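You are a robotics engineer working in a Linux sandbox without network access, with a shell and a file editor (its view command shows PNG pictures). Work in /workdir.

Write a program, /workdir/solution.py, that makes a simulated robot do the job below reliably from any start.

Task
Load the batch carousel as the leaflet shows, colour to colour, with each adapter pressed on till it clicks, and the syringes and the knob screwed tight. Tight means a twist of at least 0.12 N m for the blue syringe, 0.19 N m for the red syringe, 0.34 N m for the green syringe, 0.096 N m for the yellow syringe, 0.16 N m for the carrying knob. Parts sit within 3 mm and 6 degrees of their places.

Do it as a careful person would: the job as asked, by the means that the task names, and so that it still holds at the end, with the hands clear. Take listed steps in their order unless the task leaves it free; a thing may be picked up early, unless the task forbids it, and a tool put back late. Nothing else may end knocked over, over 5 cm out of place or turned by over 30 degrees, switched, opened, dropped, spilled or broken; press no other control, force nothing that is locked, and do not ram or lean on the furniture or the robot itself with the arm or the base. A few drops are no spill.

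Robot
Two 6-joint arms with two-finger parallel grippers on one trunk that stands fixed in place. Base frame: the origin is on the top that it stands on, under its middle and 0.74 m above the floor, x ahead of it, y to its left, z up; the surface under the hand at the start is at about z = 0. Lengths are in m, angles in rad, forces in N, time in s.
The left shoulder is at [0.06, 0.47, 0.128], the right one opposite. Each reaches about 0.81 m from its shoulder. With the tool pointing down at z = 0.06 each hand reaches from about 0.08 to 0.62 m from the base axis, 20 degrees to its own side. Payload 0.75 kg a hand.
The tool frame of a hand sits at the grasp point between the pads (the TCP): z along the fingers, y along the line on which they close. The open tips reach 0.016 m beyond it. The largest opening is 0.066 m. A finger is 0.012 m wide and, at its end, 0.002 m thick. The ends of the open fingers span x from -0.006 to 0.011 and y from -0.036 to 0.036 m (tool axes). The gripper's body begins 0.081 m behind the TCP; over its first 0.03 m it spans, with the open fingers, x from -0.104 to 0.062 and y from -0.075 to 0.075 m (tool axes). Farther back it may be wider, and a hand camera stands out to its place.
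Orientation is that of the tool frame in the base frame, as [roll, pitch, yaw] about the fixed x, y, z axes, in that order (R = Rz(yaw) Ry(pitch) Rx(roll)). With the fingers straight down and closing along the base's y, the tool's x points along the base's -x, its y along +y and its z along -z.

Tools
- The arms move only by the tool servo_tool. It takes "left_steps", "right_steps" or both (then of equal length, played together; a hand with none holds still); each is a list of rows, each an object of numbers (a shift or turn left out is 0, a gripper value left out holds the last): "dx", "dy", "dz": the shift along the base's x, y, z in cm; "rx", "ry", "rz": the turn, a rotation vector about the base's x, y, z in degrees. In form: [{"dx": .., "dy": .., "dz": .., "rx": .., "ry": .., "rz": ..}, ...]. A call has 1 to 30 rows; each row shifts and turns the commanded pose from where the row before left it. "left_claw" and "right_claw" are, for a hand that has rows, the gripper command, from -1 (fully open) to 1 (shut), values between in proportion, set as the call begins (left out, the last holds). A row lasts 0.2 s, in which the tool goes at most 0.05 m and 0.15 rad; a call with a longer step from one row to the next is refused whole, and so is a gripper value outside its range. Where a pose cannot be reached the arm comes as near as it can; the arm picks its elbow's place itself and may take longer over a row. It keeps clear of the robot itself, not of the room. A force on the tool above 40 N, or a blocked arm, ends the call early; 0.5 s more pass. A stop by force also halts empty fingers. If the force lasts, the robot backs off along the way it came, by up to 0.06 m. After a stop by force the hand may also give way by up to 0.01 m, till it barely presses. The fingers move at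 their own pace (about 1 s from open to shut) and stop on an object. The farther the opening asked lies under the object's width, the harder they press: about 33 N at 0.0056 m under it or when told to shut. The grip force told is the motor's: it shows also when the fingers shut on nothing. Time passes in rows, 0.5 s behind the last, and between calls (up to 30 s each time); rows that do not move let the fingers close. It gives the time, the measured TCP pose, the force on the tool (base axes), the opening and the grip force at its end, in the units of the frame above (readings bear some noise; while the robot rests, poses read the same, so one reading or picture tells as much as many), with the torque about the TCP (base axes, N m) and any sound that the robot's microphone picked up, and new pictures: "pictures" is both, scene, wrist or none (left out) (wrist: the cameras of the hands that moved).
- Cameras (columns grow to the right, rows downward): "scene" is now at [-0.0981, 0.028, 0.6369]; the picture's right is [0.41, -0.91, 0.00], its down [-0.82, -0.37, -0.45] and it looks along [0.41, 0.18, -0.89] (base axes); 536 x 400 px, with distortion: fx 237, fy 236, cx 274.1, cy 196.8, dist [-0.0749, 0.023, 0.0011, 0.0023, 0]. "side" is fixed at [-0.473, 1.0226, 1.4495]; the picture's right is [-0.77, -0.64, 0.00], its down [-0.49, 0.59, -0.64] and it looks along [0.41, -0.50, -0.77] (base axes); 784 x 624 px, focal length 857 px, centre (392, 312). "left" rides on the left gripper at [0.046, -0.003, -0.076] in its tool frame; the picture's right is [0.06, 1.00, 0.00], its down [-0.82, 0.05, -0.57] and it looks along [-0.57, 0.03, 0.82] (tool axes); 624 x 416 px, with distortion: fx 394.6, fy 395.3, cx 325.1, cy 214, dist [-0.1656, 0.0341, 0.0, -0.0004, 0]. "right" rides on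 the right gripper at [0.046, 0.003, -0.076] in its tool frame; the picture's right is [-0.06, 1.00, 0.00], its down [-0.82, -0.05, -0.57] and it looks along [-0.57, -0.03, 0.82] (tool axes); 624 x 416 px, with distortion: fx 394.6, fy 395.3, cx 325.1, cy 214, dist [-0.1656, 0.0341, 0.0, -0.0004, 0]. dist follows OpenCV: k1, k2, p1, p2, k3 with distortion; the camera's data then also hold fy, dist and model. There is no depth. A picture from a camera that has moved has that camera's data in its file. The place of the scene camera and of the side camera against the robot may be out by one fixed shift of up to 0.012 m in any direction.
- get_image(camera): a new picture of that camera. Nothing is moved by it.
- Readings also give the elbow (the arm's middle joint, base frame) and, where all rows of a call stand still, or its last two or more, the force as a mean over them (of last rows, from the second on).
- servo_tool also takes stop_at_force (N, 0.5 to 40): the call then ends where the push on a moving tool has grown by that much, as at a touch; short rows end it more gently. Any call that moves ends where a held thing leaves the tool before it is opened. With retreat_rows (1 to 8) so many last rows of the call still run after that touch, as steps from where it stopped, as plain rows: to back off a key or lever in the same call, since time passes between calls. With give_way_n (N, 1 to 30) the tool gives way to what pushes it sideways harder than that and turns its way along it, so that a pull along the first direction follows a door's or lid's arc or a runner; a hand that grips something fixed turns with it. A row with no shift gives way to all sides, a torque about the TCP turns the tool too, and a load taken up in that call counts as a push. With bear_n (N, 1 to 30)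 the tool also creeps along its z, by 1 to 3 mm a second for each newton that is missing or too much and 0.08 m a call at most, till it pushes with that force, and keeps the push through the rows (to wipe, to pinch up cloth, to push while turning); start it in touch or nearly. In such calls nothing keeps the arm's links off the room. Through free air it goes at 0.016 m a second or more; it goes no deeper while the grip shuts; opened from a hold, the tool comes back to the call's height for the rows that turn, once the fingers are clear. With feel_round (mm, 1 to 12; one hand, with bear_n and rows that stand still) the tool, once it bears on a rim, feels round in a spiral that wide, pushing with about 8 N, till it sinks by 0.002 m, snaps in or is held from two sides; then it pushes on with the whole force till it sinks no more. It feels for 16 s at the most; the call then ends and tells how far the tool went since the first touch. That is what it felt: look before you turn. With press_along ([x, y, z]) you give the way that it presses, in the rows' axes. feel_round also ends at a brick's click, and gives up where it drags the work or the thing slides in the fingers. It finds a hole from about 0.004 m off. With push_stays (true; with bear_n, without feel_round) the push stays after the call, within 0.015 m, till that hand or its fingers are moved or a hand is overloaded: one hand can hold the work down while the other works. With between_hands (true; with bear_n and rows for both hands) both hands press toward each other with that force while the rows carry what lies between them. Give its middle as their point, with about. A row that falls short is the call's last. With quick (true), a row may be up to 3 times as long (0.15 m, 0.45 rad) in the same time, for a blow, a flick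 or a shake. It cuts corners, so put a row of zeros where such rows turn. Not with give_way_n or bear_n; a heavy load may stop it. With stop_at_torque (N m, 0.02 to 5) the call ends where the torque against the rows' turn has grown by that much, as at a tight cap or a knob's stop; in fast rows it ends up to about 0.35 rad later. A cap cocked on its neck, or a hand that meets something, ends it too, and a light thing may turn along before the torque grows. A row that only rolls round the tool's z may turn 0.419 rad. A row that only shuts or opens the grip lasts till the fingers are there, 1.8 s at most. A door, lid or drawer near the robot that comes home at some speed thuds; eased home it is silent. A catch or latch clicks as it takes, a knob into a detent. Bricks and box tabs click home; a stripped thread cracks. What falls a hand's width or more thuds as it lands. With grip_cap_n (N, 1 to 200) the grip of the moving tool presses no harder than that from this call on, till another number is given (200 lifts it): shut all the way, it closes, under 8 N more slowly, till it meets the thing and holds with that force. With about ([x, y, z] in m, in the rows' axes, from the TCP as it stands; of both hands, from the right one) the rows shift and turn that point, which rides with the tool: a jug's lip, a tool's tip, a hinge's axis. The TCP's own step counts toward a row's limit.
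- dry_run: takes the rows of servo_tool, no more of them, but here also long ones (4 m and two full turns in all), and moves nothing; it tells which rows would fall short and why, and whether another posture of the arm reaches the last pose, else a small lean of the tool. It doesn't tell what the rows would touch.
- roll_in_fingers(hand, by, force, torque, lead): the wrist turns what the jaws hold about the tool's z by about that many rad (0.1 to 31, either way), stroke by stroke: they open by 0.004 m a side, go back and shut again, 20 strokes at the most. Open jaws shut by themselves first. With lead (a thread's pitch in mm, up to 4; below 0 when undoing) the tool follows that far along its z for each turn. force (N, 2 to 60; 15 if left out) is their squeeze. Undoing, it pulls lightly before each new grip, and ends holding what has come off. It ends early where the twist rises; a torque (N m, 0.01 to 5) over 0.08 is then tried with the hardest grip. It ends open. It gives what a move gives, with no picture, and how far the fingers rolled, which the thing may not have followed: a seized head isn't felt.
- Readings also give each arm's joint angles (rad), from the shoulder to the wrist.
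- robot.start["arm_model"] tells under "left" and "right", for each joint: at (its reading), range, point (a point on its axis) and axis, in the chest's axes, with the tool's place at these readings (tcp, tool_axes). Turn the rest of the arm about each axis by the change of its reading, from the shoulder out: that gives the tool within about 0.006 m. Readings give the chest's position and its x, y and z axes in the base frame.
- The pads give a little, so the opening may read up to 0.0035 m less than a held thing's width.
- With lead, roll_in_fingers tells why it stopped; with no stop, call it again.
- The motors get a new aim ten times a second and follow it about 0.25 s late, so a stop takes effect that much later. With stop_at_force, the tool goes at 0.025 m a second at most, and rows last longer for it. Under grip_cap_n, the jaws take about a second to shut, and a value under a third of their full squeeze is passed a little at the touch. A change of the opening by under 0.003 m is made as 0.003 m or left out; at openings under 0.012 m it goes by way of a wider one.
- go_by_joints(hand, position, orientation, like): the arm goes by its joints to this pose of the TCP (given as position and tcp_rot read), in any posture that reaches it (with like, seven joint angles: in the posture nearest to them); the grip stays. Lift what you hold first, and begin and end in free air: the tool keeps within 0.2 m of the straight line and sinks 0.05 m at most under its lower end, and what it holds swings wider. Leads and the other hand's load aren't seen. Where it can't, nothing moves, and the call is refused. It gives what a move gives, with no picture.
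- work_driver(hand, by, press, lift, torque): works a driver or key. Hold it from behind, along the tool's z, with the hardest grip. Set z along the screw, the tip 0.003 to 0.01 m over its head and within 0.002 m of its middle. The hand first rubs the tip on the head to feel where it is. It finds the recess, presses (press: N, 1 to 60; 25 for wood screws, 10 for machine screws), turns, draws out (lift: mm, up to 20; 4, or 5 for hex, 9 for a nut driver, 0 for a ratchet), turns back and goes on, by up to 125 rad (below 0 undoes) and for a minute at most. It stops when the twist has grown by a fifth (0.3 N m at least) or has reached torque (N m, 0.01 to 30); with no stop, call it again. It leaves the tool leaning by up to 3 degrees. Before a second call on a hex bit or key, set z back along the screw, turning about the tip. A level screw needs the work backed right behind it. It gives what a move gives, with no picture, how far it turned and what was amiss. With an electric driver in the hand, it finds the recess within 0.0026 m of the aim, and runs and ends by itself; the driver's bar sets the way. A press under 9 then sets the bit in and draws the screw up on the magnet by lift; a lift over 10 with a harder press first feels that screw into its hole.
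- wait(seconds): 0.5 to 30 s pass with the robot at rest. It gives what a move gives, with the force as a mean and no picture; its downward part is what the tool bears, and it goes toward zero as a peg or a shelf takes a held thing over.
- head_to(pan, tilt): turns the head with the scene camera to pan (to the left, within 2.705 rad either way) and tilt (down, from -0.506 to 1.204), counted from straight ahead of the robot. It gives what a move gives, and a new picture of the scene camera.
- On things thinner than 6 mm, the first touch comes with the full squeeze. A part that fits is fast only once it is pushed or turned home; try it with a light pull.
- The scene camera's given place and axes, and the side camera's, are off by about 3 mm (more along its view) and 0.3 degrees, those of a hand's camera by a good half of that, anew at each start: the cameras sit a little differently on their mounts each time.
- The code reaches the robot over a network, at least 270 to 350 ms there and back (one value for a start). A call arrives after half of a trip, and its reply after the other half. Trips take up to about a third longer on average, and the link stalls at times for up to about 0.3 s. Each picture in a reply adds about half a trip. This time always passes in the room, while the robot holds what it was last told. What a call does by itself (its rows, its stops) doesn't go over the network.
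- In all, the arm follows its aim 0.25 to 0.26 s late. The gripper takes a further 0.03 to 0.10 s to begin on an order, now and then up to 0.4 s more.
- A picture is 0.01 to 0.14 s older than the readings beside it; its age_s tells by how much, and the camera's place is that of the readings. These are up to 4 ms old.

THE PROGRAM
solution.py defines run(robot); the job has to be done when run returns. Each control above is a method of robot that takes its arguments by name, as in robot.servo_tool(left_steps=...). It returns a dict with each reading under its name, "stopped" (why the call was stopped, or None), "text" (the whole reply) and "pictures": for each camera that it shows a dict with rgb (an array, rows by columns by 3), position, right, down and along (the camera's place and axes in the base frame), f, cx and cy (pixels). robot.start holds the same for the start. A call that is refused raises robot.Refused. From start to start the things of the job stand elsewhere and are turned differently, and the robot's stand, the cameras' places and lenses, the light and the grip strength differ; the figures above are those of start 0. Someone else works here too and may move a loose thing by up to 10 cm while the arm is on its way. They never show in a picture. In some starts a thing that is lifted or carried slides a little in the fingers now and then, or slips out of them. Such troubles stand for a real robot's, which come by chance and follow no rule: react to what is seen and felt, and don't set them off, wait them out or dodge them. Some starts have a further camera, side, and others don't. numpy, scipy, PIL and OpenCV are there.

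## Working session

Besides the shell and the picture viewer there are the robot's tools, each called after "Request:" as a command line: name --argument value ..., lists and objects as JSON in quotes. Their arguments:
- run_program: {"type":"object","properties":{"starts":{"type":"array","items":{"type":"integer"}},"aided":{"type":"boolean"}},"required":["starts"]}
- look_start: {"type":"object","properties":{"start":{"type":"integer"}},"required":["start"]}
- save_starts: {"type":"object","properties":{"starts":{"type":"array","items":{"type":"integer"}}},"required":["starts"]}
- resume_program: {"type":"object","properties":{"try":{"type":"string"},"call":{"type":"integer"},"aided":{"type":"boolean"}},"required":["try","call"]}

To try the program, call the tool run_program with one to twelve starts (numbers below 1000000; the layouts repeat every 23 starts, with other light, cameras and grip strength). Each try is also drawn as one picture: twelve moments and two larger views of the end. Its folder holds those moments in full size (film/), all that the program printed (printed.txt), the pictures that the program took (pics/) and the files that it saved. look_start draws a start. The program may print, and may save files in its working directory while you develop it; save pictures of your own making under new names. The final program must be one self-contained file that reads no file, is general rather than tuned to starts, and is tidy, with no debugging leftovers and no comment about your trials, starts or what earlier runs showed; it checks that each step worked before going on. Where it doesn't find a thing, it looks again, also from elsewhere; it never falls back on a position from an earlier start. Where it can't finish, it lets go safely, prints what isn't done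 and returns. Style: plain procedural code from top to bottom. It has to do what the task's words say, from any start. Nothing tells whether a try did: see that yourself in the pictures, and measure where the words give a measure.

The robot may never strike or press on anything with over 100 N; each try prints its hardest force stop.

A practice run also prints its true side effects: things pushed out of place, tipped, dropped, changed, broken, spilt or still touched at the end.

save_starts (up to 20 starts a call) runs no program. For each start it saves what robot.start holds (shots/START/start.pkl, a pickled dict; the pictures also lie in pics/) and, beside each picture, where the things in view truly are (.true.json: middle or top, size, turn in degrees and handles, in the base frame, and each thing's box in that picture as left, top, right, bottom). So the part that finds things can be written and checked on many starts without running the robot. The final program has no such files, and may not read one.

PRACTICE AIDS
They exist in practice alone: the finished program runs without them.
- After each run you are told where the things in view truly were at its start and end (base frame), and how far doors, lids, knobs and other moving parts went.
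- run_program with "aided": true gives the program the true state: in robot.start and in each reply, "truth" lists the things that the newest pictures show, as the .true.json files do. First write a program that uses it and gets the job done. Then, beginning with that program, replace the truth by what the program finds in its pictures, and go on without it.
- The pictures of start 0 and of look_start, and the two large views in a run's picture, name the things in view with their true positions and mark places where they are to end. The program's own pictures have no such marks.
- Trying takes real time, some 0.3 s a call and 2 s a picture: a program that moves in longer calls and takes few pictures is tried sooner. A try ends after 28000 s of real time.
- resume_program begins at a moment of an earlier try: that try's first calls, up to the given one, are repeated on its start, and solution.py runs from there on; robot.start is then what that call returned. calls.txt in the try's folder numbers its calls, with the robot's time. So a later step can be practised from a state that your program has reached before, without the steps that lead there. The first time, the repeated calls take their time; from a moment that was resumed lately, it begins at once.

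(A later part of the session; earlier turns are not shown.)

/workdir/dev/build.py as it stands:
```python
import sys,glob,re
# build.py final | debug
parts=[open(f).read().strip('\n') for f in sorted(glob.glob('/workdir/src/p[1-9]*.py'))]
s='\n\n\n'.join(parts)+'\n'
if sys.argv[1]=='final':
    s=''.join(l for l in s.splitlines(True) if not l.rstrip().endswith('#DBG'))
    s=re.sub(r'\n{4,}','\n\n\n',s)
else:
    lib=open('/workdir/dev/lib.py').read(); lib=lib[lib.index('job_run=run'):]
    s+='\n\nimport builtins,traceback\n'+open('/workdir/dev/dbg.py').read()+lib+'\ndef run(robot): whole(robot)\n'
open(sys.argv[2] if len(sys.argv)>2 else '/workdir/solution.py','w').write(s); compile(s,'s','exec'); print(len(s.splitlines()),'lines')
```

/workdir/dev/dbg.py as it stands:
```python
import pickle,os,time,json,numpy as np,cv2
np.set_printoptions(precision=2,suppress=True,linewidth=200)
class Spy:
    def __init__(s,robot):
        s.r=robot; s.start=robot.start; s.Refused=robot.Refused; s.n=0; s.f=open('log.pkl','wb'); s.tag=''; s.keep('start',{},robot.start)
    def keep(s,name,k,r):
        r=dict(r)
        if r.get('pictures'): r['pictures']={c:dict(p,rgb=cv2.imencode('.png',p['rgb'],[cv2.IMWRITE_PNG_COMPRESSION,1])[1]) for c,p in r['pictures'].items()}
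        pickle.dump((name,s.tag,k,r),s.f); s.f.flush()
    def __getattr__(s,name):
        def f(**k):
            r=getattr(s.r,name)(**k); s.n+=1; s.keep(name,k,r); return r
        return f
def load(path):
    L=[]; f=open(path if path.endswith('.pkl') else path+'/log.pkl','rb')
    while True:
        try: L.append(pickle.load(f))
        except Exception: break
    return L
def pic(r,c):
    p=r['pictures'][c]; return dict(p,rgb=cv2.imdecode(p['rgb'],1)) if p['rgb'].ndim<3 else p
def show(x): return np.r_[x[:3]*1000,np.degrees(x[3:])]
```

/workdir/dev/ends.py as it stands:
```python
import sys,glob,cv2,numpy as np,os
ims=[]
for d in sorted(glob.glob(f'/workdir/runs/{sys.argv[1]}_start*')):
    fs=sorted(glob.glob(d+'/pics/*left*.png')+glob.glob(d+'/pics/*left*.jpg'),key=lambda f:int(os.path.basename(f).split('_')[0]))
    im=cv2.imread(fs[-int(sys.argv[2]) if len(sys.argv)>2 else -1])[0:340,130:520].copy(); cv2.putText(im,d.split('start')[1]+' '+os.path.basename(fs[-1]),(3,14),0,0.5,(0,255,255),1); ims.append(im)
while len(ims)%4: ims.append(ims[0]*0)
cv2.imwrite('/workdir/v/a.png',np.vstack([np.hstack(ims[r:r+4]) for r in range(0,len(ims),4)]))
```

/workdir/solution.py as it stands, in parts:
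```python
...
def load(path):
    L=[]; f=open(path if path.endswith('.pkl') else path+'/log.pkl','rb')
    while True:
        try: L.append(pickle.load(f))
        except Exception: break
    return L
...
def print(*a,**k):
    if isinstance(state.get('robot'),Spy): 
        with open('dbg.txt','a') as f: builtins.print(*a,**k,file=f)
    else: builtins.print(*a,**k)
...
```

```bash
cd /workdir; grep -n -A14 -m1 "^red cup" runs/044_start222/dbg.txt | cut -c1-170; cd dev; python3 ends.py 044; python3 - <<'E'
from off import *
for d in ('044_start222','044_start245'):
    fs=sorted(glob.glob(f'/workdir/runs/{d}/state_*.pkl'),key=lambda f:int(f.split('_')[-1][:-4]))
    for f in fs[:6]:
        S=pickle.load(open(f,'rb')); cup=[p for p in S['parts'] if p['name']=='red cup'][0]; print(d,f.split('_')[-1],cup['pose'][:3,3].round(3),cup['failures'],cup['done'])
E
ls -l --time-style=full-iso /workdir/runs/044_start222/{solution.py,film.png,log.pkl} /workdir/runs/044_start245/{solution.py,film.png,log.pkl} /workdir/runs/043_start2{09,29}/{solution.py,film.png}
```

```text
53:red cup 220 603
54-   detour left 3 0.27 [23. 16.]
55-   see red cup [-0.1 -0.1 -0.4] 12.6 0.0 0.98 123
56-   pick left cost 0.08 slant 0.0 open 56 223
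57-   see red cup [ 0.  -0.1  0.2] 12.8 0.0 0.95 192
58-   short [-0.4  0.6 -0.2]
59-   reached [-0.4  0.6 -0.2] [-6.3, 0.8, -0.6]
60-   held [-0.2  0.7 -0.4 -0.3  0.1 -0. ] 0.96 0.96 189 width 0.0399 232 189 189
61-   detour left 3 0.11 [17. 29.]
62-   held [-0.4  0.2  0.   0.   0.  -0. ] 0.96 0.96 145 width 0.0399 235 145 145
63-   carousel [ 0.6  0.2 -0.1] [0.92] 439
64-   entered [0.2 0.8 3.1] [-0.8, -0.2, -1.9] (0, 0)
65-   lowered [ 0.   0.4 -0.4] 0.2 [3.1, -2.9, 1.2]  241
66-   held [-0.3  0.3 -0.2  0.1 -0.1  0. ] 0.95 0.95 100 width 0.0399 242 100 100
67-   carousel [-0.1  0.2  0.1] [0.91] 486
044_start222 67.pkl [ 0.55  0.46 -0.  ] 0 False
044_start222 197.pkl [ 0.55  0.46 -0.  ] 0 False
044_start222 220.pkl [ 0.55  0.46 -0.  ] 0 False
044_start222 246.pkl [0.36 0.25 0.02] 0 True
044_start222 270.pkl [0.36 0.25 0.02] 0 True
044_start222 315.pkl [0.36 0.25 0.02] 0 True
044_start245 67.pkl [ 0.55  0.46 -0.  ] 0 False
044_start245 208.pkl [ 0.55  0.46 -0.  ] 0 False
044_start245 233.pkl [ 0.55  0.46 -0.  ] 0 False
044_start245 258.pkl [0.36 0.25 0.02] 0 True
044_start245 286.pkl [0.36 0.25 0.02] 0 True
044_start245 326.pkl [0.36 0.25 0.02] 0 True
-rw-r--r-- 1 agent agent  1393569 1970-01-01 00:00:00.000000000 +0000 /workdir/runs/043_start209/film.png
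-rw-r--r-- 1 agent agent    93511 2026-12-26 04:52:48.325419203 +0000 /workdir/runs/043_start209/solution.py
-rw-r--r-- 1 agent agent  1338950 1970-01-01 00:00:00.000000000 +0000 /workdir/runs/043_start229/film.png
-rw-r--r-- 1 agent agent    93511 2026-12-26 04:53:37.124244686 +0000 /workdir/runs/043_start229/solution.py
-rw-r--r-- 1 agent agent  1402316 1970-01-01 00:00:00.000000000 +0000 /workdir/runs/044_start222/film.png
-rw-r--r-- 1 agent agent 81257056 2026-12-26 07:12:34.965349611 +0000 /workdir/runs/044_start222/log.pkl
-rw-r--r-- 1 agent agent   101853 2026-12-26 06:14:25.657162705 +0000 /workdir/runs/044_start222/solution.py
-rw-r--r-- 1 agent agent  1359407 1970-01-01 00:00:00.000000000 +0000 /workdir/runs/044_start245/film.png
-rw-r--r-- 1 agent agent 94010018 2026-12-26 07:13:23.500614906 +0000 /workdir/runs/044_start245/log.pkl
-rw-r--r-- 1 agent agent   101853 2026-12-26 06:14:26.231150205 +0000 /workdir/runs/044_start245/solution.py
```

View /workdir/v/a.png

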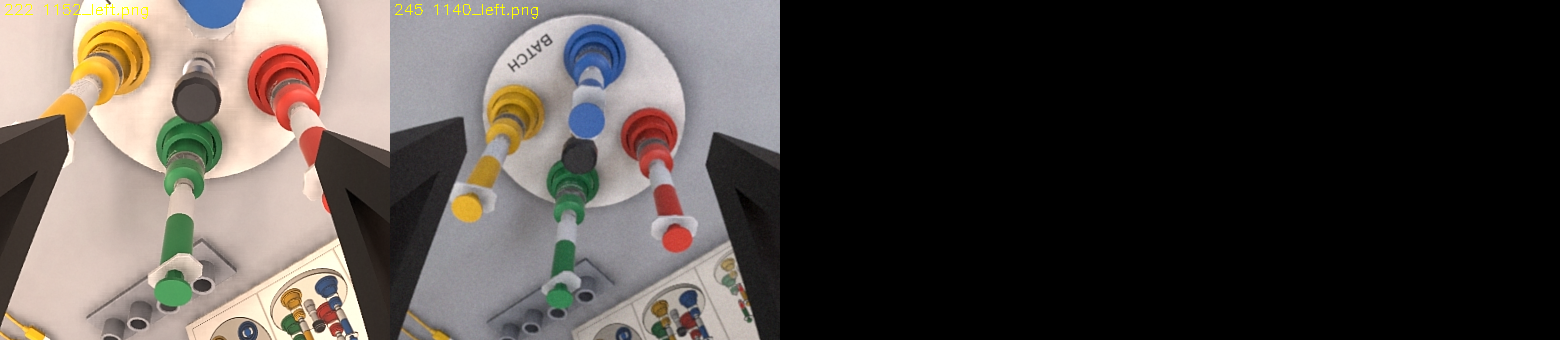

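```bash
cd /workdir; python3 dev/build.py final; python3 dev/names.py solution.py | grep -v shadows; grep -n -i -E "dbg|spy|pickle|open\(|truth|imwrite|trial|debug" solution.py; diff old/solution_043.py solution.py; python3 -c "import solution; print('imports')"; ls -d runs/*start23[0-9] runs/*start24[01] 2>/dev/null
```

```text
2061 lines
unused set()
long lines 0
1263a1264,1268
> 
> # The searches for a grip: degrees between the tried angles, the greatest slant and the highest cost.
> # The second one is the last resort for a part in a cramped place.
> GRIP_SEARCHES = [(15, STEEPEST, 6.5), (5, STEEPEST + 0.07, 8.5)]
> 
1327c1332
< def grip_options(kind, pose):
---
> def grip_options(kind, pose, step, steepest):
1333c1338
<     for tilt, spin in product(angles(15), angles(15)):
---
>     for tilt, spin in product(angles(step), angles(step)):
1337c1342
<         if lean > STEEPEST or (slender and abs(np.sin(tilt)) < 0.7):
---
>         if lean > steepest or (slender and abs(np.sin(tilt)) < 0.7):
1342c1347
<             cost = 0.6 * lean + abs(tilt) + 1.5 * (abs(tilt) > np.pi / 2 + STEEPEST)
---
>             cost = 0.6 * lean + abs(tilt) + 1.5 * (abs(tilt) > np.pi / 2 + steepest)
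1373,1377c1378,1383
<     options = [(cost + reluctance * (not standing_off(hand, pose @ grip)), hand, grip, *rest)
<                for cost, hand, grip, *rest in grip_options(part["kind"], pose)]
<     for plan in islice(by_cost(options, surcharge, 6.5 + reluctance + 0.6 * len(failed)), 120):
<         if reaches(plan[0], pick_poses(pose @ plan[1])):
<             return plan
---
>     for step, steepest, limit in GRIP_SEARCHES[:1 if part["failures"] < 3 else 2]:
>         options = [(cost + reluctance * (not standing_off(hand, pose @ grip)), hand, grip, *rest)
>                    for cost, hand, grip, *rest in grip_options(part["kind"], pose, step, steepest)]
>         for plan in islice(by_cost(options, surcharge, limit + reluctance + 0.6 * len(failed)), 120):
>             if reaches(plan[0], pick_poses(pose @ plan[1])):
>                 return plan
imports
```

Request:
run_program --starts '[230,231,232,233,234,235,236,237,238,239,240,241]'

```text
start 230: the program ran to its end; ended at 2475 s after 1045 calls; force stops 0; side effects: none; picture: runs/045_start230/film.png
truly, at the start (base frame, m): batch carousel middle [0.281, 0.2, 0.024], turned -86.0 degrees; blue vial cup middle [0.13, 0.257, 0.012], turned 11.0 degrees; blue vial middle [0.273, 0.368, 0.029], turned 28.0 degrees; red vial cup middle [0.29, 0.434, 0.012], turned 121.0 degrees; red vial middle [0.117, 0.338, 0.029], turned 58.0 degrees; green vial cup middle [0.365, 0.427, 0.012], turned -92.0 degrees; green vial middle [0.429, 0.188, 0.029], turned -177.0 degrees; yellow vial cup middle [0.201, 0.383, 0.012], turned 151.0 degrees; yellow vial middle [0.428, 0.457, 0.029], turned 85.0 degrees; blue vial adapter middle [0.361, 0.017, 0.015], turned 75.0 degrees; blue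 syringe middle [0.121, 0.017, 0.009], turned 30.0 degrees; red vial adapter middle [0.443, 0.135, 0.015], turned 169.0 degrees; red syringe middle [0.256, -0.144, 0.009], turned 76.0 degrees; green vial adapter middle [0.284, 0.026, 0.015], turned -8.0 degrees; green syringe middle [0.216, 0.005, 0.009], turned -6.0 degrees; yellow vial adapter middle [0.103, 0.181, 0.015], turned 83.0 degrees
truly, at the end (base frame, m): batch carousel middle [0.28, 0.199, 0.024], turned -88.0 degrees; blue vial cup middle [0.231, 0.245, 0.03], turned 32.0 degrees; blue vial middle [0.231, 0.244, 0.052], turned -173.0 degrees; red vial cup middle [0.325, 0.247, 0.03], turned -53.0 degrees; red vial middle [0.325, 0.247, 0.052], turned 111.0 degrees; green vial cup middle [0.328, 0.154, 0.03], turned 65.0 degrees; green vial middle [0.328, 0.154, 0.052], turned 78.0 degrees; yellow vial cup middle [0.235, 0.15, 0.03], turned -149.0 degrees; yellow vial middle [0.235, 0.15, 0.052], turned 32.0 degrees; blue vial adapter middle [0.23, 0.244, 0.085], turned -81.0 degrees; blue syringe middle [0.229, 0.245, 0.142], turned 129.0 degrees; red vial adapter middle [0.325, 0.247, 0.085], turned -157.0 degrees; red syringe middle [0.324, 0.248, 0.142], turned 61.0 degrees; green vial adapter middle [0.328, 0.154, 0.085], turned -83.0 degrees; green syringe middle [0.328, 0.154, 0.142], turned 175.0 degrees; yellow vial adapter middle [0.235, 0.15, 0.085], turned 138.0 degrees
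The carousel is loaded.

start 231: the program ran to its end; ended at 2363 s after 1041 calls; force stops 0; side effects: none; picture: runs/045_start231/film.png
truly, at the start (base frame, m): batch carousel middle [0.326, 0.23, 0.024], turned -92.0 degrees; blue vial cup middle [0.379, 0.42, 0.012], turned -120.0 degrees; blue vial middle [0.487, 0.518, 0.029], turned -133.0 degrees; red vial cup middle [0.351, 0.503, 0.012], turned -33.0 degrees; red vial middle [0.491, 0.417, 0.029], turned 173.0 degrees; green vial cup middle [0.235, 0.518, 0.012], turned -13.0 degrees; green vial middle [0.478, 0.315, 0.029], turned -23.0 degrees; yellow vial cup middle [0.268, 0.405, 0.012], turned 152.0 degrees; yellow vial middle [0.138, 0.281, 0.029], turned 42.0 degrees; blue vial adapter middle [0.221, 0.072, 0.015], turned -53.0 degrees; blue syringe middle [0.353, 0.027, 0.009], turned 60.0 degrees; red vial adapter middle [0.253, 0.02, 0.015], turned -3.0 degrees; red syringe middle [0.375, 0.08, 0.009], turned 87.0 degrees; green vial adapter middle [0.158, 0.151, 0.015], turned 143.0 degrees; green syringe middle [0.448, -0.006, 0.017], turned 176.0 degrees; yellow vial adapter middle [0.122, 0.0, 0.015], turned 148.0 degrees
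truly, at the end (base frame, m): batch carousel middle [0.328, 0.23, 0.024], turned -94.0 degrees; blue vial cup middle [0.284, 0.28, 0.03], turned -161.0 degrees; blue vial middle [0.284, 0.279, 0.052], turned 83.0 degrees; red vial cup middle [0.378, 0.272, 0.03], turned -161.0 degrees; red vial middle [0.379, 0.272, 0.052], turned 140.0 degrees; green vial cup middle [0.371, 0.179, 0.03], turned 60.0 degrees; green vial middle [0.372, 0.178, 0.052], turned 46.0 degrees; yellow vial cup middle [0.278, 0.186, 0.03], turned 180.0 degrees; yellow vial middle [0.278, 0.185, 0.052], turned 60.0 degrees; blue vial adapter middle [0.284, 0.279, 0.085], turned 163.0 degrees; blue syringe middle [0.284, 0.279, 0.142], turned -38.0 degrees; red vial adapter middle [0.379, 0.272, 0.085], turned 24.0 degrees; red syringe middle [0.377, 0.273, 0.142], turned -135.0 degrees; green vial adapter middle [0.372, 0.179, 0.085], turned -88.0 degrees; green syringe middle [0.371, 0.179, 0.142], turned -84.0 degrees; yellow vial adapter middle [0.278, 0.185, 0.085], turned 169.0 degrees
The carousel is loaded.

start 232: the program ran to its end; ended at 2272 s after 1033 calls; force stops 0; side effects: none; picture: runs/045_start232/film.png
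truly, at the start (base frame, m): batch carousel middle [0.291, 0.214, 0.024], turned 0.0 degrees; blue vial cup middle [0.144, 0.292, 0.012], turned 76.0 degrees; blue vial middle [0.385, 0.446, 0.029], turned 59.0 degrees; red vial cup middle [0.208, 0.436, 0.012], turned 79.0 degrees; red vial middle [0.313, 0.481, 0.029], turned 42.0 degrees; green vial cup middle [0.157, 0.367, 0.012], turned 147.0 degrees; green vial middle [0.443, 0.152, 0.029], turned 117.0 degrees; yellow vial cup middle [0.137, 0.216, 0.012], turned -172.0 degrees; yellow vial middle [0.07, 0.227, 0.029], turned 56.0 degrees; blue vial adapter middle [0.39, -0.144, 0.015], turned 98.0 degrees; blue syringe middle [0.31, -0.085, 0.009], turned -36.0 degrees; red vial adapter middle [0.138, 0.146, 0.015], turned 116.0 degrees; red syringe middle [0.53, -0.135, 0.009], turned -81.0 degrees; green vial adapter middle [0.257, 0.005, 0.015], turned 168.0 degrees; green syringe middle [0.153, -0.063, 0.009], turned -14.0 degrees; yellow vial adapter middle [0.144, 0.054, 0.015], turned -111.0 degrees
truly, at the end (base frame, m): batch carousel middle [0.291, 0.214, 0.024], turned 0.0 degrees; blue vial cup middle [0.244, 0.166, 0.03], turned 174.0 degrees; blue vial middle [0.245, 0.166, 0.052], turned 9.0 degrees; red vial cup middle [0.244, 0.26, 0.03], turned 53.0 degrees; red vial middle [0.244, 0.26, 0.052], turned 172.0 degrees; green vial cup middle [0.338, 0.26, 0.03], turned 60.0 degrees; green vial middle [0.338, 0.259, 0.052], turned 123.0 degrees; yellow vial cup middle [0.337, 0.166, 0.03], turned 61.0 degrees; yellow vial middle [0.337, 0.165, 0.052], turned -66.0 degrees; blue vial adapter middle [0.245, 0.166, 0.085], turned 165.0 degrees; blue syringe middle [0.245, 0.167, 0.142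], turned 37.0 degrees; red vial adapter middle [0.244, 0.26, 0.085], turned -12.0 degrees; red syringe middle [0.244, 0.259, 0.142], turned 133.0 degrees; green vial adapter middle [0.338, 0.259, 0.085], turned -171.0 degrees; green syringe middle [0.337, 0.26, 0.142], turned 52.0 degrees; yellow vial adapter middle [0.337, 0.165, 0.085], turned -164.0 degrees
The carousel is loaded.

start 233: the program ran to its end; ended at 2198 s after 968 calls; force stops 0; side effects: none; picture: runs/045_start233/film.png
truly, at the start (base frame, m): batch carousel middle [0.386, 0.284, 0.024], turned 172.0 degrees; blue vial cup middle [0.393, 0.543, 0.012], turned 26.0 degrees; blue vial middle [0.199, 0.425, 0.029], turned 95.0 degrees; red vial cup middle [0.216, 0.255, 0.012], turned 173.0 degrees; red vial middle [0.13, 0.287, 0.029], turned 147.0 degrees; green vial cup middle [0.588, 0.53, 0.012], turned -178.0 degrees; green vial middle [0.352, 0.47, 0.029], turned -65.0 degrees; yellow vial cup middle [0.25, 0.494, 0.012], turned -121.0 degrees; yellow vial middle [0.475, 0.466, 0.029], turned -61.0 degrees; blue vial adapter middle [0.315, 0.092, 0.015], turned 18.0 degrees; blue syringe middle [0.394, -0.06, 0.009], turned 41.0 degrees; red vial adapter middle [0.371, -0.117, 0.015], turned -95.0 degrees; red syringe middle [0.335, -0.031, 0.009], turned -177.0 degrees; green vial adapter middle [0.263, 0.041, 0.015], turned -158.0 degrees; green syringe middle [0.234, -0.073, 0.009], turned 44.0 degrees; yellow vial adapter middle [0.082, 0.069, 0.015], turned 138.0 degrees
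truly, at the end (base frame, m): batch carousel middle [0.384, 0.285, 0.024], turned 171.0 degrees; blue vial cup middle [0.437, 0.323, 0.03], turned -54.0 degrees; blue vial middle [0.438, 0.323, 0.052], turned 94.0 degrees; red vial cup middle [0.423, 0.232, 0.03], turned -41.0 degrees; red vial middle [0.423, 0.232, 0.052], turned -58.0 degrees; green vial cup middle [0.331, 0.246, 0.03], turned -46.0 degrees; green vial middle [0.331, 0.246, 0.052], turned -143.0 degrees; yellow vial cup middle [0.344, 0.338, 0.03], turned 171.0 degrees; yellow vial middle [0.345, 0.338, 0.052], turned 74.0 degrees; blue vial adapter middle [0.437, 0.323, 0.085], turned 21.0 degrees; blue syringe middle [0.436, 0.323, 0.142], turned -135.0 degrees; red vial adapter middle [0.423, 0.232, 0.085], turned -36.0 degrees; red syringe middle [0.422, 0.233, 0.142], turned 93.0 degrees; green vial adapter middle [0.331, 0.246, 0.085], turned 160.0 degrees; green syringe middle [0.331, 0.247, 0.142], turned 19.0 degrees; yellow vial adapter middle [0.344, 0.338, 0.085], turned 7.0 degrees
The carousel is loaded.

start 234: the program ran to its end; ended at 2547 s after 1076 calls; force stops 0; side effects: none; picture: runs/045_start234/film.png
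truly, at the start (base frame, m): batch carousel middle [0.204, 0.183, 0.024], turned -173.0 degrees; blue vial cup middle [0.258, 0.34, 0.012], turned 30.0 degrees; blue vial middle [0.352, 0.164, 0.029], turned -103.0 degrees; red vial cup middle [0.36, 0.268, 0.012], turned 161.0 degrees; red vial middle [0.227, 0.433, 0.029], turned 171.0 degrees; green vial cup middle [0.406, 0.435, 0.012], turned -37.0 degrees; green vial middle [0.471, 0.466, 0.029], turned -107.0 degrees; yellow vial cup middle [0.187, 0.345, 0.012], turned -7.0 degrees; yellow vial middle [0.351, 0.37, 0.029], turned -120.0 degrees; blue vial adapter middle [0.587, -0.091, 0.015], turned -73.0 degrees; blue syringe middle [0.432, 0.263, 0.009], turned 19.0 degrees; red vial adapter middle [0.352, 0.097, 0.015], turned -37.0 degrees; red syringe middle [0.303, -0.075, 0.009], turned -68.0 degrees; green vial adapter middle [0.141, -0.008, 0.015], turned 4.0 degrees; green syringe middle [0.417, 0.125, 0.012], turned -178.0 degrees; yellow vial adapter middle [0.355, -0.144, 0.015], turned 173.0 degrees
truly, at the end (base frame, m): batch carousel middle [0.201, 0.184, 0.024], turned -174.0 degrees; blue vial cup middle [0.242, 0.235, 0.03], turned -66.0 degrees; blue vial middle [0.242, 0.235, 0.052], turned -42.0 degrees; red vial cup middle [0.251, 0.142, 0.03], turned 1.0 degrees; red vial middle [0.251, 0.141, 0.052], turned 68.0 degrees; green vial cup middle [0.159, 0.133, 0.03], turned 0.0 degrees; green vial middle [0.16, 0.132, 0.052], turned -79.0 degrees; yellow vial cup middle [0.15, 0.226, 0.03], turned -13.0 degrees; yellow vial middle [0.149, 0.226, 0.052], turned 54.0 degrees; blue vial adapter middle [0.242, 0.235, 0.085], turned 50.0 degrees; blue syringe middle [0.242,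 0.236, 0.142], turned -122.0 degrees; red vial adapter middle [0.25, 0.141, 0.085], turned -96.0 degrees; red syringe middle [0.25, 0.142, 0.142], turned 174.0 degrees; green vial adapter middle [0.16, 0.132, 0.085], turned 58.0 degrees; green syringe middle [0.159, 0.133, 0.142], turned 43.0 degrees; yellow vial adapter middle [0.149, 0.226, 0.085], turned 59.0 degrees
The carousel is loaded.

start 235: the program ran to its end; ended at 2401 s after 1029 calls; force stops 0; side effects: none; picture: runs/045_start235/film.png
truly, at the start (base frame, m): batch carousel middle [0.34, 0.19, 0.024], turned -90.0 degrees; blue vial cup middle [0.145, 0.209, 0.012], turned -176.0 degrees; blue vial middle [0.504, 0.336, 0.029], turned -79.0 degrees; red vial cup middle [0.346, 0.335, 0.012], turned 13.0 degrees; red vial middle [0.482, 0.17, 0.029], turned 180.0 degrees; green vial cup middle [0.422, 0.482, 0.012], turned -172.0 degrees; green vial middle [0.43, 0.352, 0.029], turned 33.0 degrees; yellow vial cup middle [0.302, 0.447, 0.012], turned 95.0 degrees; yellow vial middle [0.265, 0.375, 0.029], turned -48.0 degrees; blue vial adapter middle [0.543, -0.058, 0.015], turned -56.0 degrees; blue syringe middle [0.543, -0.207, 0.009], turned -52.0 degrees; red vial adapter middle [0.135, 0.053, 0.015], turned -177.0 degrees; red syringe middle [0.337, -0.081, 0.009], turned -87.0 degrees; green vial adapter middle [0.292, -0.023, 0.015], turned -100.0 degrees; green syringe middle [0.257, 0.052, 0.009], turned -81.0 degrees; yellow vial adapter middle [0.408, -0.079, 0.015], turned 50.0 degrees
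truly, at the end (base frame, m): batch carousel middle [0.339, 0.192, 0.024], turned -90.0 degrees; blue vial cup middle [0.293, 0.238, 0.03], turned -159.0 degrees; blue vial middle [0.293, 0.238, 0.052], turned 119.0 degrees; red vial cup middle [0.386, 0.239, 0.03], turned -98.0 degrees; red vial middle [0.386, 0.238, 0.052], turned 169.0 degrees; green vial cup middle [0.385, 0.146, 0.03], turned -36.0 degrees; green vial middle [0.385, 0.146, 0.052], turned 103.0 degrees; yellow vial cup middle [0.292, 0.145, 0.03], turned 122.0 degrees; yellow vial middle [0.292, 0.145, 0.052], turned -35.0 degrees; blue vial adapter middle [0.293, 0.238, 0.085], turned -99.0 degrees; blue syringe middle [0.292, 0.239, 0.142], turned 139.0 degrees; red vial adapter middle [0.386, 0.238, 0.085], turned -130.0 degrees; red syringe middle [0.386, 0.239, 0.142], turned -123.0 degrees; green vial adapter middle [0.385, 0.146, 0.085], turned 15.0 degrees; green syringe middle [0.385, 0.147, 0.142], turned 96.0 degrees; yellow vial adapter middle [0.292, 0.145, 0.085], turned 57.0 degrees
The carousel is loaded.

start 236: the program ran to its end; ended at 2170 s after 934 calls; force stops 0; side effects: none; picture: runs/045_start236/film.png
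truly, at the start (base frame, m): batch carousel middle [0.29, 0.24, 0.024], turned -90.0 degrees; blue vial cup middle [0.34, 0.405, 0.012], turned 160.0 degrees; blue vial middle [0.425, 0.303, 0.029], turned -162.0 degrees; red vial cup middle [0.162, 0.095, 0.012], turned 49.0 degrees; red vial middle [0.483, 0.521, 0.029], turned 45.0 degrees; green vial cup middle [0.41, 0.504, 0.012], turned -99.0 degrees; green vial middle [0.249, 0.506, 0.029], turned 56.0 degrees; yellow vial cup middle [0.216, 0.441, 0.012], turned -11.0 degrees; yellow vial middle [0.446, 0.185, 0.029], turned 15.0 degrees; blue vial adapter middle [0.145, 0.264, 0.015], turned 99.0 degrees; blue syringe middle [0.51, -0.029, 0.009], turned 25.0 degrees; red vial adapter middle [0.251, -0.042, 0.015], turned -79.0 degrees; red syringe middle [0.163, -0.072, 0.009], turned -60.0 degrees; green vial adapter middle [0.304, 0.092, 0.015], turned 95.0 degrees; green syringe middle [0.337, -0.034, 0.009], turned -25.0 degrees; yellow vial adapter middle [0.207, 0.025, 0.015], turned -103.0 degrees
truly, at the end (base frame, m): batch carousel middle [0.289, 0.241, 0.024], turned -90.0 degrees; blue vial cup middle [0.242, 0.288, 0.03], turned 99.0 degrees; blue vial middle [0.242, 0.288, 0.052], turned 15.0 degrees; red vial cup middle [0.336, 0.287, 0.03], turned 11.0 degrees; red vial middle [0.336, 0.287, 0.052], turned 90.0 degrees; green vial cup middle [0.336, 0.194, 0.03], turned 69.0 degrees; green vial middle [0.336, 0.193, 0.052], turned -97.0 degrees; yellow vial cup middle [0.242, 0.194, 0.03], turned 29.0 degrees; yellow vial middle [0.243, 0.194, 0.052], turned 20.0 degrees; blue vial adapter middle [0.242, 0.289, 0.085], turned -39.0 degrees; blue syringe middle [0.241, 0.289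, 0.142], turned -47.0 degrees; red vial adapter middle [0.336, 0.287, 0.085], turned -25.0 degrees; red syringe middle [0.335, 0.288, 0.142], turned 54.0 degrees; green vial adapter middle [0.336, 0.193, 0.085], turned 18.0 degrees; green syringe middle [0.336, 0.193, 0.142], turned 178.0 degrees; yellow vial adapter middle [0.242, 0.194, 0.085], turned -69.0 degrees
The carousel is loaded.

start 237: the program ran to its end; ended at 2515 s after 1103 calls; force stops 0; side effects: none; picture: runs/045_start237/film.png
truly, at the start (base frame, m): batch carousel middle [0.308, 0.211, 0.024], turned -100.0 degrees; blue vial cup middle [0.485, 0.334, 0.012], turned 53.0 degrees; blue vial middle [0.423, 0.421, 0.029], turned 99.0 degrees; red vial cup middle [0.284, 0.543, 0.012], turned 110.0 degrees; red vial middle [0.464, 0.249, 0.029], turned -149.0 degrees; green vial cup middle [0.205, 0.519, 0.012], turned 120.0 degrees; green vial middle [0.483, 0.476, 0.029], turned 15.0 degrees; yellow vial cup middle [0.377, 0.495, 0.012], turned 108.0 degrees; yellow vial middle [0.222, 0.384, 0.029], turned -111.0 degrees; blue vial adapter middle [0.193, -0.081, 0.015], turned -51.0 degrees; blue syringe middle [0.456, -0.001, 0.057], turned -94.0 degrees; red vial adapter middle [0.497, -0.093, 0.015], turned -99.0 degrees; red syringe middle [0.476, 0.164, 0.009], turned -88.0 degrees; green vial adapter middle [0.566, -0.03, 0.015], turned 27.0 degrees; green syringe middle [0.415, 0.047, 0.013], turned 90.0 degrees; yellow vial adapter middle [0.411, 0.363, 0.015], turned -2.0 degrees
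truly, at the end (base frame, m): batch carousel middle [0.308, 0.211, 0.024], turned -100.0 degrees; blue vial cup middle [0.269, 0.265, 0.03], turned 10.0 degrees; blue vial middle [0.269, 0.264, 0.052], turned -110.0 degrees; red vial cup middle [0.362, 0.249, 0.03], turned -22.0 degrees; red vial middle [0.362, 0.248, 0.052], turned -151.0 degrees; green vial cup middle [0.345, 0.157, 0.03], turned -165.0 degrees; green vial middle [0.345, 0.157, 0.052], turned 70.0 degrees; yellow vial cup middle [0.253, 0.173, 0.03], turned 140.0 degrees; yellow vial middle [0.253, 0.173, 0.052], turned -153.0 degrees; blue vial adapter middle [0.269, 0.265, 0.085], turned 173.0 degrees; blue syringe middle [0.268, 0.265, 0.142], turned -44.0 degrees; red vial adapter middle [0.362, 0.248, 0.085], turned -34.0 degrees; red syringe middle [0.361, 0.249, 0.142], turned 54.0 degrees; green vial adapter middle [0.344, 0.158, 0.085], turned -157.0 degrees; green syringe middle [0.344, 0.158, 0.142], turned 92.0 degrees; yellow vial adapter middle [0.253, 0.173, 0.085], turned -48.0 degrees
The carousel is loaded.

start 238: the program ran to its end; ended at 2420 s after 1065 calls; force stops 0; side effects: none; picture: runs/045_start238/film.png
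truly, at the start (base frame, m): batch carousel middle [0.329, 0.228, 0.024], turned -87.0 degrees; blue vial cup middle [0.187, 0.38, 0.012], turned -72.0 degrees; blue vial middle [0.456, 0.465, 0.029], turned 57.0 degrees; red vial cup middle [0.438, 0.391, 0.012], turned -62.0 degrees; red vial middle [0.393, 0.512, 0.029], turned 173.0 degrees; green vial cup middle [0.141, 0.201, 0.012], turned -113.0 degrees; green vial middle [0.498, 0.358, 0.029], turned -96.0 degrees; yellow vial cup middle [0.244, 0.553, 0.012], turned -173.0 degrees; yellow vial middle [0.367, 0.438, 0.029], turned -67.0 degrees; blue vial adapter middle [0.303, 0.038, 0.015], turned -19.0 degrees; blue syringe middle [0.473, 0.299, 0.009], turned -13.0 degrees; red vial adapter middle [0.252, 0.085, 0.015], turned 166.0 degrees; red syringe middle [0.158, 0.097, 0.009], turned -44.0 degrees; green vial adapter middle [0.251, 0.39, 0.015], turned 22.0 degrees; green syringe middle [0.446, -0.093, 0.009], turned 60.0 degrees; yellow vial adapter middle [0.374, 0.055, 0.015], turned -145.0 degrees
truly, at the end (base frame, m): batch carousel middle [0.329, 0.228, 0.024], turned -88.0 degrees; blue vial cup middle [0.28, 0.273, 0.03], turned -59.0 degrees; blue vial middle [0.281, 0.273, 0.052], turned -155.0 degrees; red vial cup middle [0.374, 0.276, 0.03], turned 159.0 degrees; red vial middle [0.374, 0.275, 0.052], turned 177.0 degrees; green vial cup middle [0.378, 0.184, 0.03], turned 128.0 degrees; green vial middle [0.378, 0.184, 0.052], turned 170.0 degrees; yellow vial cup middle [0.285, 0.179, 0.03], turned 178.0 degrees; yellow vial middle [0.285, 0.178, 0.052], turned -77.0 degrees; blue vial adapter middle [0.28, 0.273, 0.085], turned -172.0 degrees; blue syringe middle [0.279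, 0.273, 0.142], turned 135.0 degrees; red vial adapter middle [0.374, 0.276, 0.085], turned -158.0 degrees; red syringe middle [0.373, 0.276, 0.142], turned 66.0 degrees; green vial adapter middle [0.377, 0.184, 0.085], turned -83.0 degrees; green syringe middle [0.377, 0.184, 0.142], turned 179.0 degrees; yellow vial adapter middle [0.285, 0.178, 0.085], turned -119.0 degrees
the green syringe has slid in the fingers
The carousel is loaded.

start 239: the program ran to its end; ended at 2235 s after 976 calls; force stops 0; side effects: none; picture: runs/045_start239/film.png
truly, at the start (base frame, m): batch carousel middle [0.29, 0.19, 0.024], turned -90.0 degrees; blue vial cup middle [0.21, 0.434, 0.012], turned -89.0 degrees; blue vial middle [0.404, 0.367, 0.029], turned 179.0 degrees; red vial cup middle [0.02, 0.317, 0.012], turned 154.0 degrees; red vial middle [0.515, 0.451, 0.029], turned 178.0 degrees; green vial cup middle [0.44, 0.302, 0.012], turned 55.0 degrees; green vial middle [0.32, 0.343, 0.029], turned 11.0 degrees; yellow vial cup middle [0.29, 0.47, 0.012], turned -78.0 degrees; yellow vial middle [0.256, 0.351, 0.029], turned 68.0 degrees; blue vial adapter middle [0.111, 0.252, 0.015], turned -75.0 degrees; blue syringe middle [0.159, -0.038, 0.009], turned -161.0 degrees; red vial adapter middle [0.434, 0.173, 0.015], turned -85.0 degrees; red syringe middle [0.492, -0.08, 0.009], turned -30.0 degrees; green vial adapter middle [0.327, 0.019, 0.015], turned 108.0 degrees; green syringe middle [0.466, 0.081, 0.012], turned -75.0 degrees; yellow vial adapter middle [0.15, 0.03, 0.015], turned -62.0 degrees
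truly, at the end (base frame, m): batch carousel middle [0.29, 0.191, 0.024], turned -89.0 degrees; blue vial cup middle [0.243, 0.238, 0.03], turned -143.0 degrees; blue vial middle [0.244, 0.238, 0.052], turned -22.0 degrees; red vial cup middle [0.336, 0.239, 0.03], turned 109.0 degrees; red vial middle [0.337, 0.239, 0.052], turned -76.0 degrees; green vial cup middle [0.338, 0.146, 0.03], turned -102.0 degrees; green vial middle [0.338, 0.146, 0.052], turned -109.0 degrees; yellow vial cup middle [0.244, 0.144, 0.03], turned -61.0 degrees; yellow vial middle [0.245, 0.144, 0.052], turned 59.0 degrees; blue vial adapter middle [0.244, 0.238, 0.085], turned 143.0 degrees; blue syringe middle [0.243, 0.238, 0.142], turned 129.0 degrees; red vial adapter middle [0.337, 0.239, 0.085], turned -46.0 degrees; red syringe middle [0.336, 0.239, 0.142], turned -120.0 degrees; green vial adapter middle [0.338, 0.146, 0.085], turned 25.0 degrees; green syringe middle [0.337, 0.146, 0.142], turned 174.0 degrees; yellow vial adapter middle [0.245, 0.144, 0.085], turned -29.0 degrees
The carousel is loaded.

start 240: the program ran to its end; ended at 2332 s after 1019 calls; force stops 0; side effects: none; picture: runs/045_start240/film.png
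truly, at the start (base frame, m): batch carousel middle [0.357, 0.205, 0.024], turned -92.0 degrees; blue vial cup middle [0.5, 0.232, 0.012], turned -177.0 degrees; blue vial middle [0.243, 0.389, 0.029], turned 107.0 degrees; red vial cup middle [0.362, 0.383, 0.012], turned 17.0 degrees; red vial middle [0.493, 0.482, 0.029], turned 173.0 degrees; green vial cup middle [0.188, 0.453, 0.012], turned -110.0 degrees; green vial middle [0.156, 0.309, 0.029], turned 38.0 degrees; yellow vial cup middle [0.18, 0.19, 0.012], turned -16.0 degrees; yellow vial middle [0.481, 0.396, 0.029], turned 2.0 degrees; blue vial adapter middle [0.199, 0.061, 0.015], turned -36.0 degrees; blue syringe middle [0.338, -0.115, 0.009], turned 40.0 degrees; red vial adapter middle [0.146, 0.126, 0.015], turned 68.0 degrees; red syringe middle [0.457, -0.1, 0.016], turned -134.0 degrees; green vial adapter middle [0.259, -0.017, 0.015], turned 131.0 degrees; green syringe middle [0.59, -0.099, 0.009], turned 43.0 degrees; yellow vial adapter middle [0.256, -0.111, 0.015], turned -74.0 degrees
truly, at the end (base frame, m): batch carousel middle [0.354, 0.206, 0.024], turned -93.0 degrees; blue vial cup middle [0.31, 0.254, 0.03], turned 171.0 degrees; blue vial middle [0.309, 0.254, 0.052], turned -82.0 degrees; red vial cup middle [0.403, 0.249, 0.03], turned -97.0 degrees; red vial middle [0.403, 0.248, 0.052], turned -155.0 degrees; green vial cup middle [0.398, 0.156, 0.03], turned -9.0 degrees; green vial middle [0.398, 0.156, 0.052], turned 145.0 degrees; yellow vial cup middle [0.305, 0.162, 0.03], turned 72.0 degrees; yellow vial middle [0.306, 0.161, 0.052], turned -62.0 degrees; blue vial adapter middle [0.309, 0.254, 0.085], turned -166.0 degrees; blue syringe middle [0.308,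 0.254, 0.142], turned 144.0 degrees; red vial adapter middle [0.403, 0.248, 0.085], turned 102.0 degrees; red syringe middle [0.403, 0.248, 0.142], turned 61.0 degrees; green vial adapter middle [0.398, 0.156, 0.086], turned -122.0 degrees; green syringe middle [0.397, 0.156, 0.142], turned 87.0 degrees; yellow vial adapter middle [0.305, 0.161, 0.085], turned -68.0 degrees
The carousel is loaded.

start 241: the program ran to its end; ended at 2363 s after 1012 calls; force stops 0; side effects: none; picture: runs/045_start241/film.png
truly, at the start (base frame, m): batch carousel middle [0.278, 0.189, 0.024], turned 90.0 degrees; blue vial cup middle [0.414, 0.352, 0.012], turned 24.0 degrees; blue vial middle [0.453, 0.457, 0.029], turned -26.0 degrees; red vial cup middle [0.275, 0.019, 0.012], turned -52.0 degrees; red vial middle [0.233, 0.367, 0.029], turned 131.0 degrees; green vial cup middle [0.114, 0.307, 0.012], turned 56.0 degrees; green vial middle [0.316, 0.376, 0.029], turned 87.0 degrees; yellow vial cup middle [0.215, 0.445, 0.012], turned 40.0 degrees; yellow vial middle [0.049, 0.262, 0.029], turned 19.0 degrees; blue vial adapter middle [0.157, -0.129, 0.015], turned -9.0 degrees; blue syringe middle [0.171, -0.003, 0.009], turned 30.0 degrees; red vial adapter middle [0.229, -0.122, 0.015], turned -39.0 degrees; red syringe middle [0.438, 0.182, 0.009], turned -144.0 degrees; green vial adapter middle [0.347, -0.096, 0.015], turned 34.0 degrees; green syringe middle [0.099, 0.138, 0.009], turned 81.0 degrees; yellow vial adapter middle [0.309, 0.326, 0.015], turned -20.0 degrees
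truly, at the end (base frame, m): batch carousel middle [0.278, 0.189, 0.024], turned 90.0 degrees; blue vial cup middle [0.325, 0.143, 0.03], turned -144.0 degrees; blue vial middle [0.324, 0.143, 0.052], turned -145.0 degrees; red vial cup middle [0.233, 0.142, 0.03], turned 30.0 degrees; red vial middle [0.233, 0.142, 0.052], turned 120.0 degrees; green vial cup middle [0.231, 0.236, 0.03], turned 73.0 degrees; green vial middle [0.231, 0.236, 0.052], turned -130.0 degrees; yellow vial cup middle [0.325, 0.237, 0.03], turned -96.0 degrees; yellow vial middle [0.325, 0.237, 0.052], turned 116.0 degrees; blue vial adapter middle [0.324, 0.143, 0.085], turned -44.0 degrees; blue syringe middle [0.324, 0.143, 0.142], turned 173.0 degrees; red vial adapter middle [0.233, 0.143, 0.085], turned -11.0 degrees; red syringe middle [0.233, 0.143, 0.142], turned -149.0 degrees; green vial adapter middle [0.231, 0.236, 0.085], turned -157.0 degrees; green syringe middle [0.23, 0.236, 0.142], turned 128.0 degrees; yellow vial adapter middle [0.325, 0.237, 0.085], turned 5.0 degrees
The carousel is loaded.
```

```bash
cd /workdir/dev; python3 ends.py 045; cmp /workdir/solution.py /workdir/runs/045_start241/solution.py && echo same file; cd ..; for d in runs/045_start*; do echo $d $(wc -l < $d/printed.txt) waits $(grep -c wait $d/calls.txt); done; cd dev; python3 - <<'E'
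import cv2,glob,numpy as np
ims=[]
for d in sorted(glob.glob('/workdir/runs/045_start*')):
    im=cv2.imread(d+'/film.png'); w=im.shape[1]; im=cv2.resize(im[400:600,960:1280],(400,250)); cv2.putText(im,d[-3:],(330,240),0,.7,(0,255,255),2); ims.append(im)
cv2.imwrite('/workdir/v/b.png',np.vstack([np.hstack(ims[i:i+4]) for i in range(0,12,4)]))
E
```

```text
same file
runs/045_start230 1 waits 40
runs/045_start231 1 waits 46
runs/045_start232 1 waits 84
runs/045_start233 1 waits 34
runs/045_start234 1 waits 52
runs/045_start235 1 waits 58
runs/045_start236 1 waits 42
runs/045_start237 1 waits 54
runs/045_start238 2 waits 53
runs/045_start239 1 waits 28
runs/045_start240 1 waits 72
runs/045_start241 1 waits 46
```

View /workdir/v/a.png

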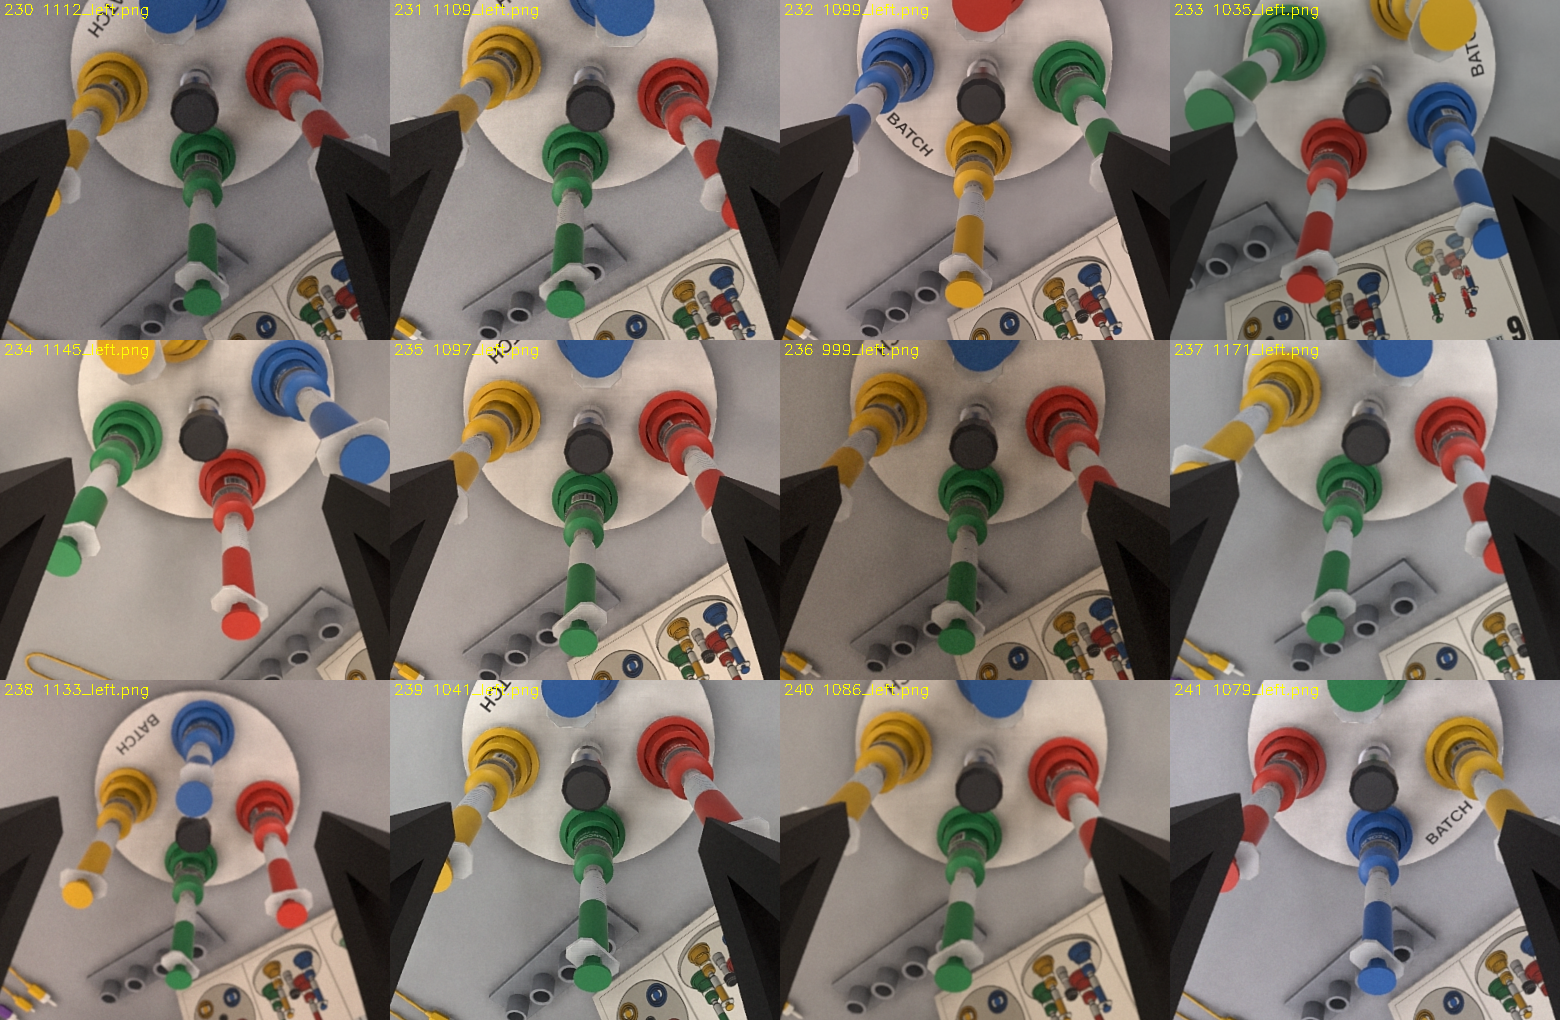

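View /workdir/v/b.png

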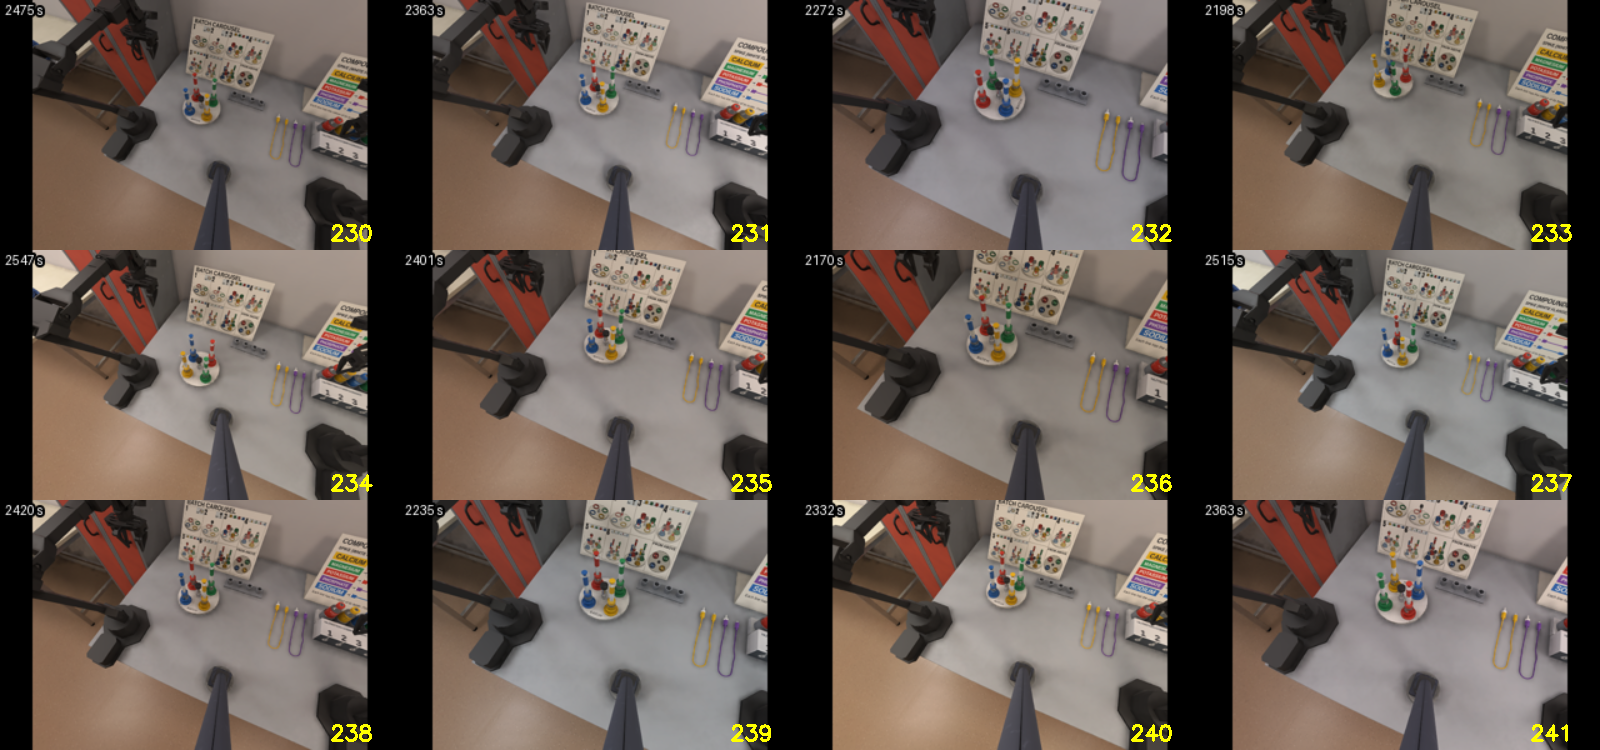

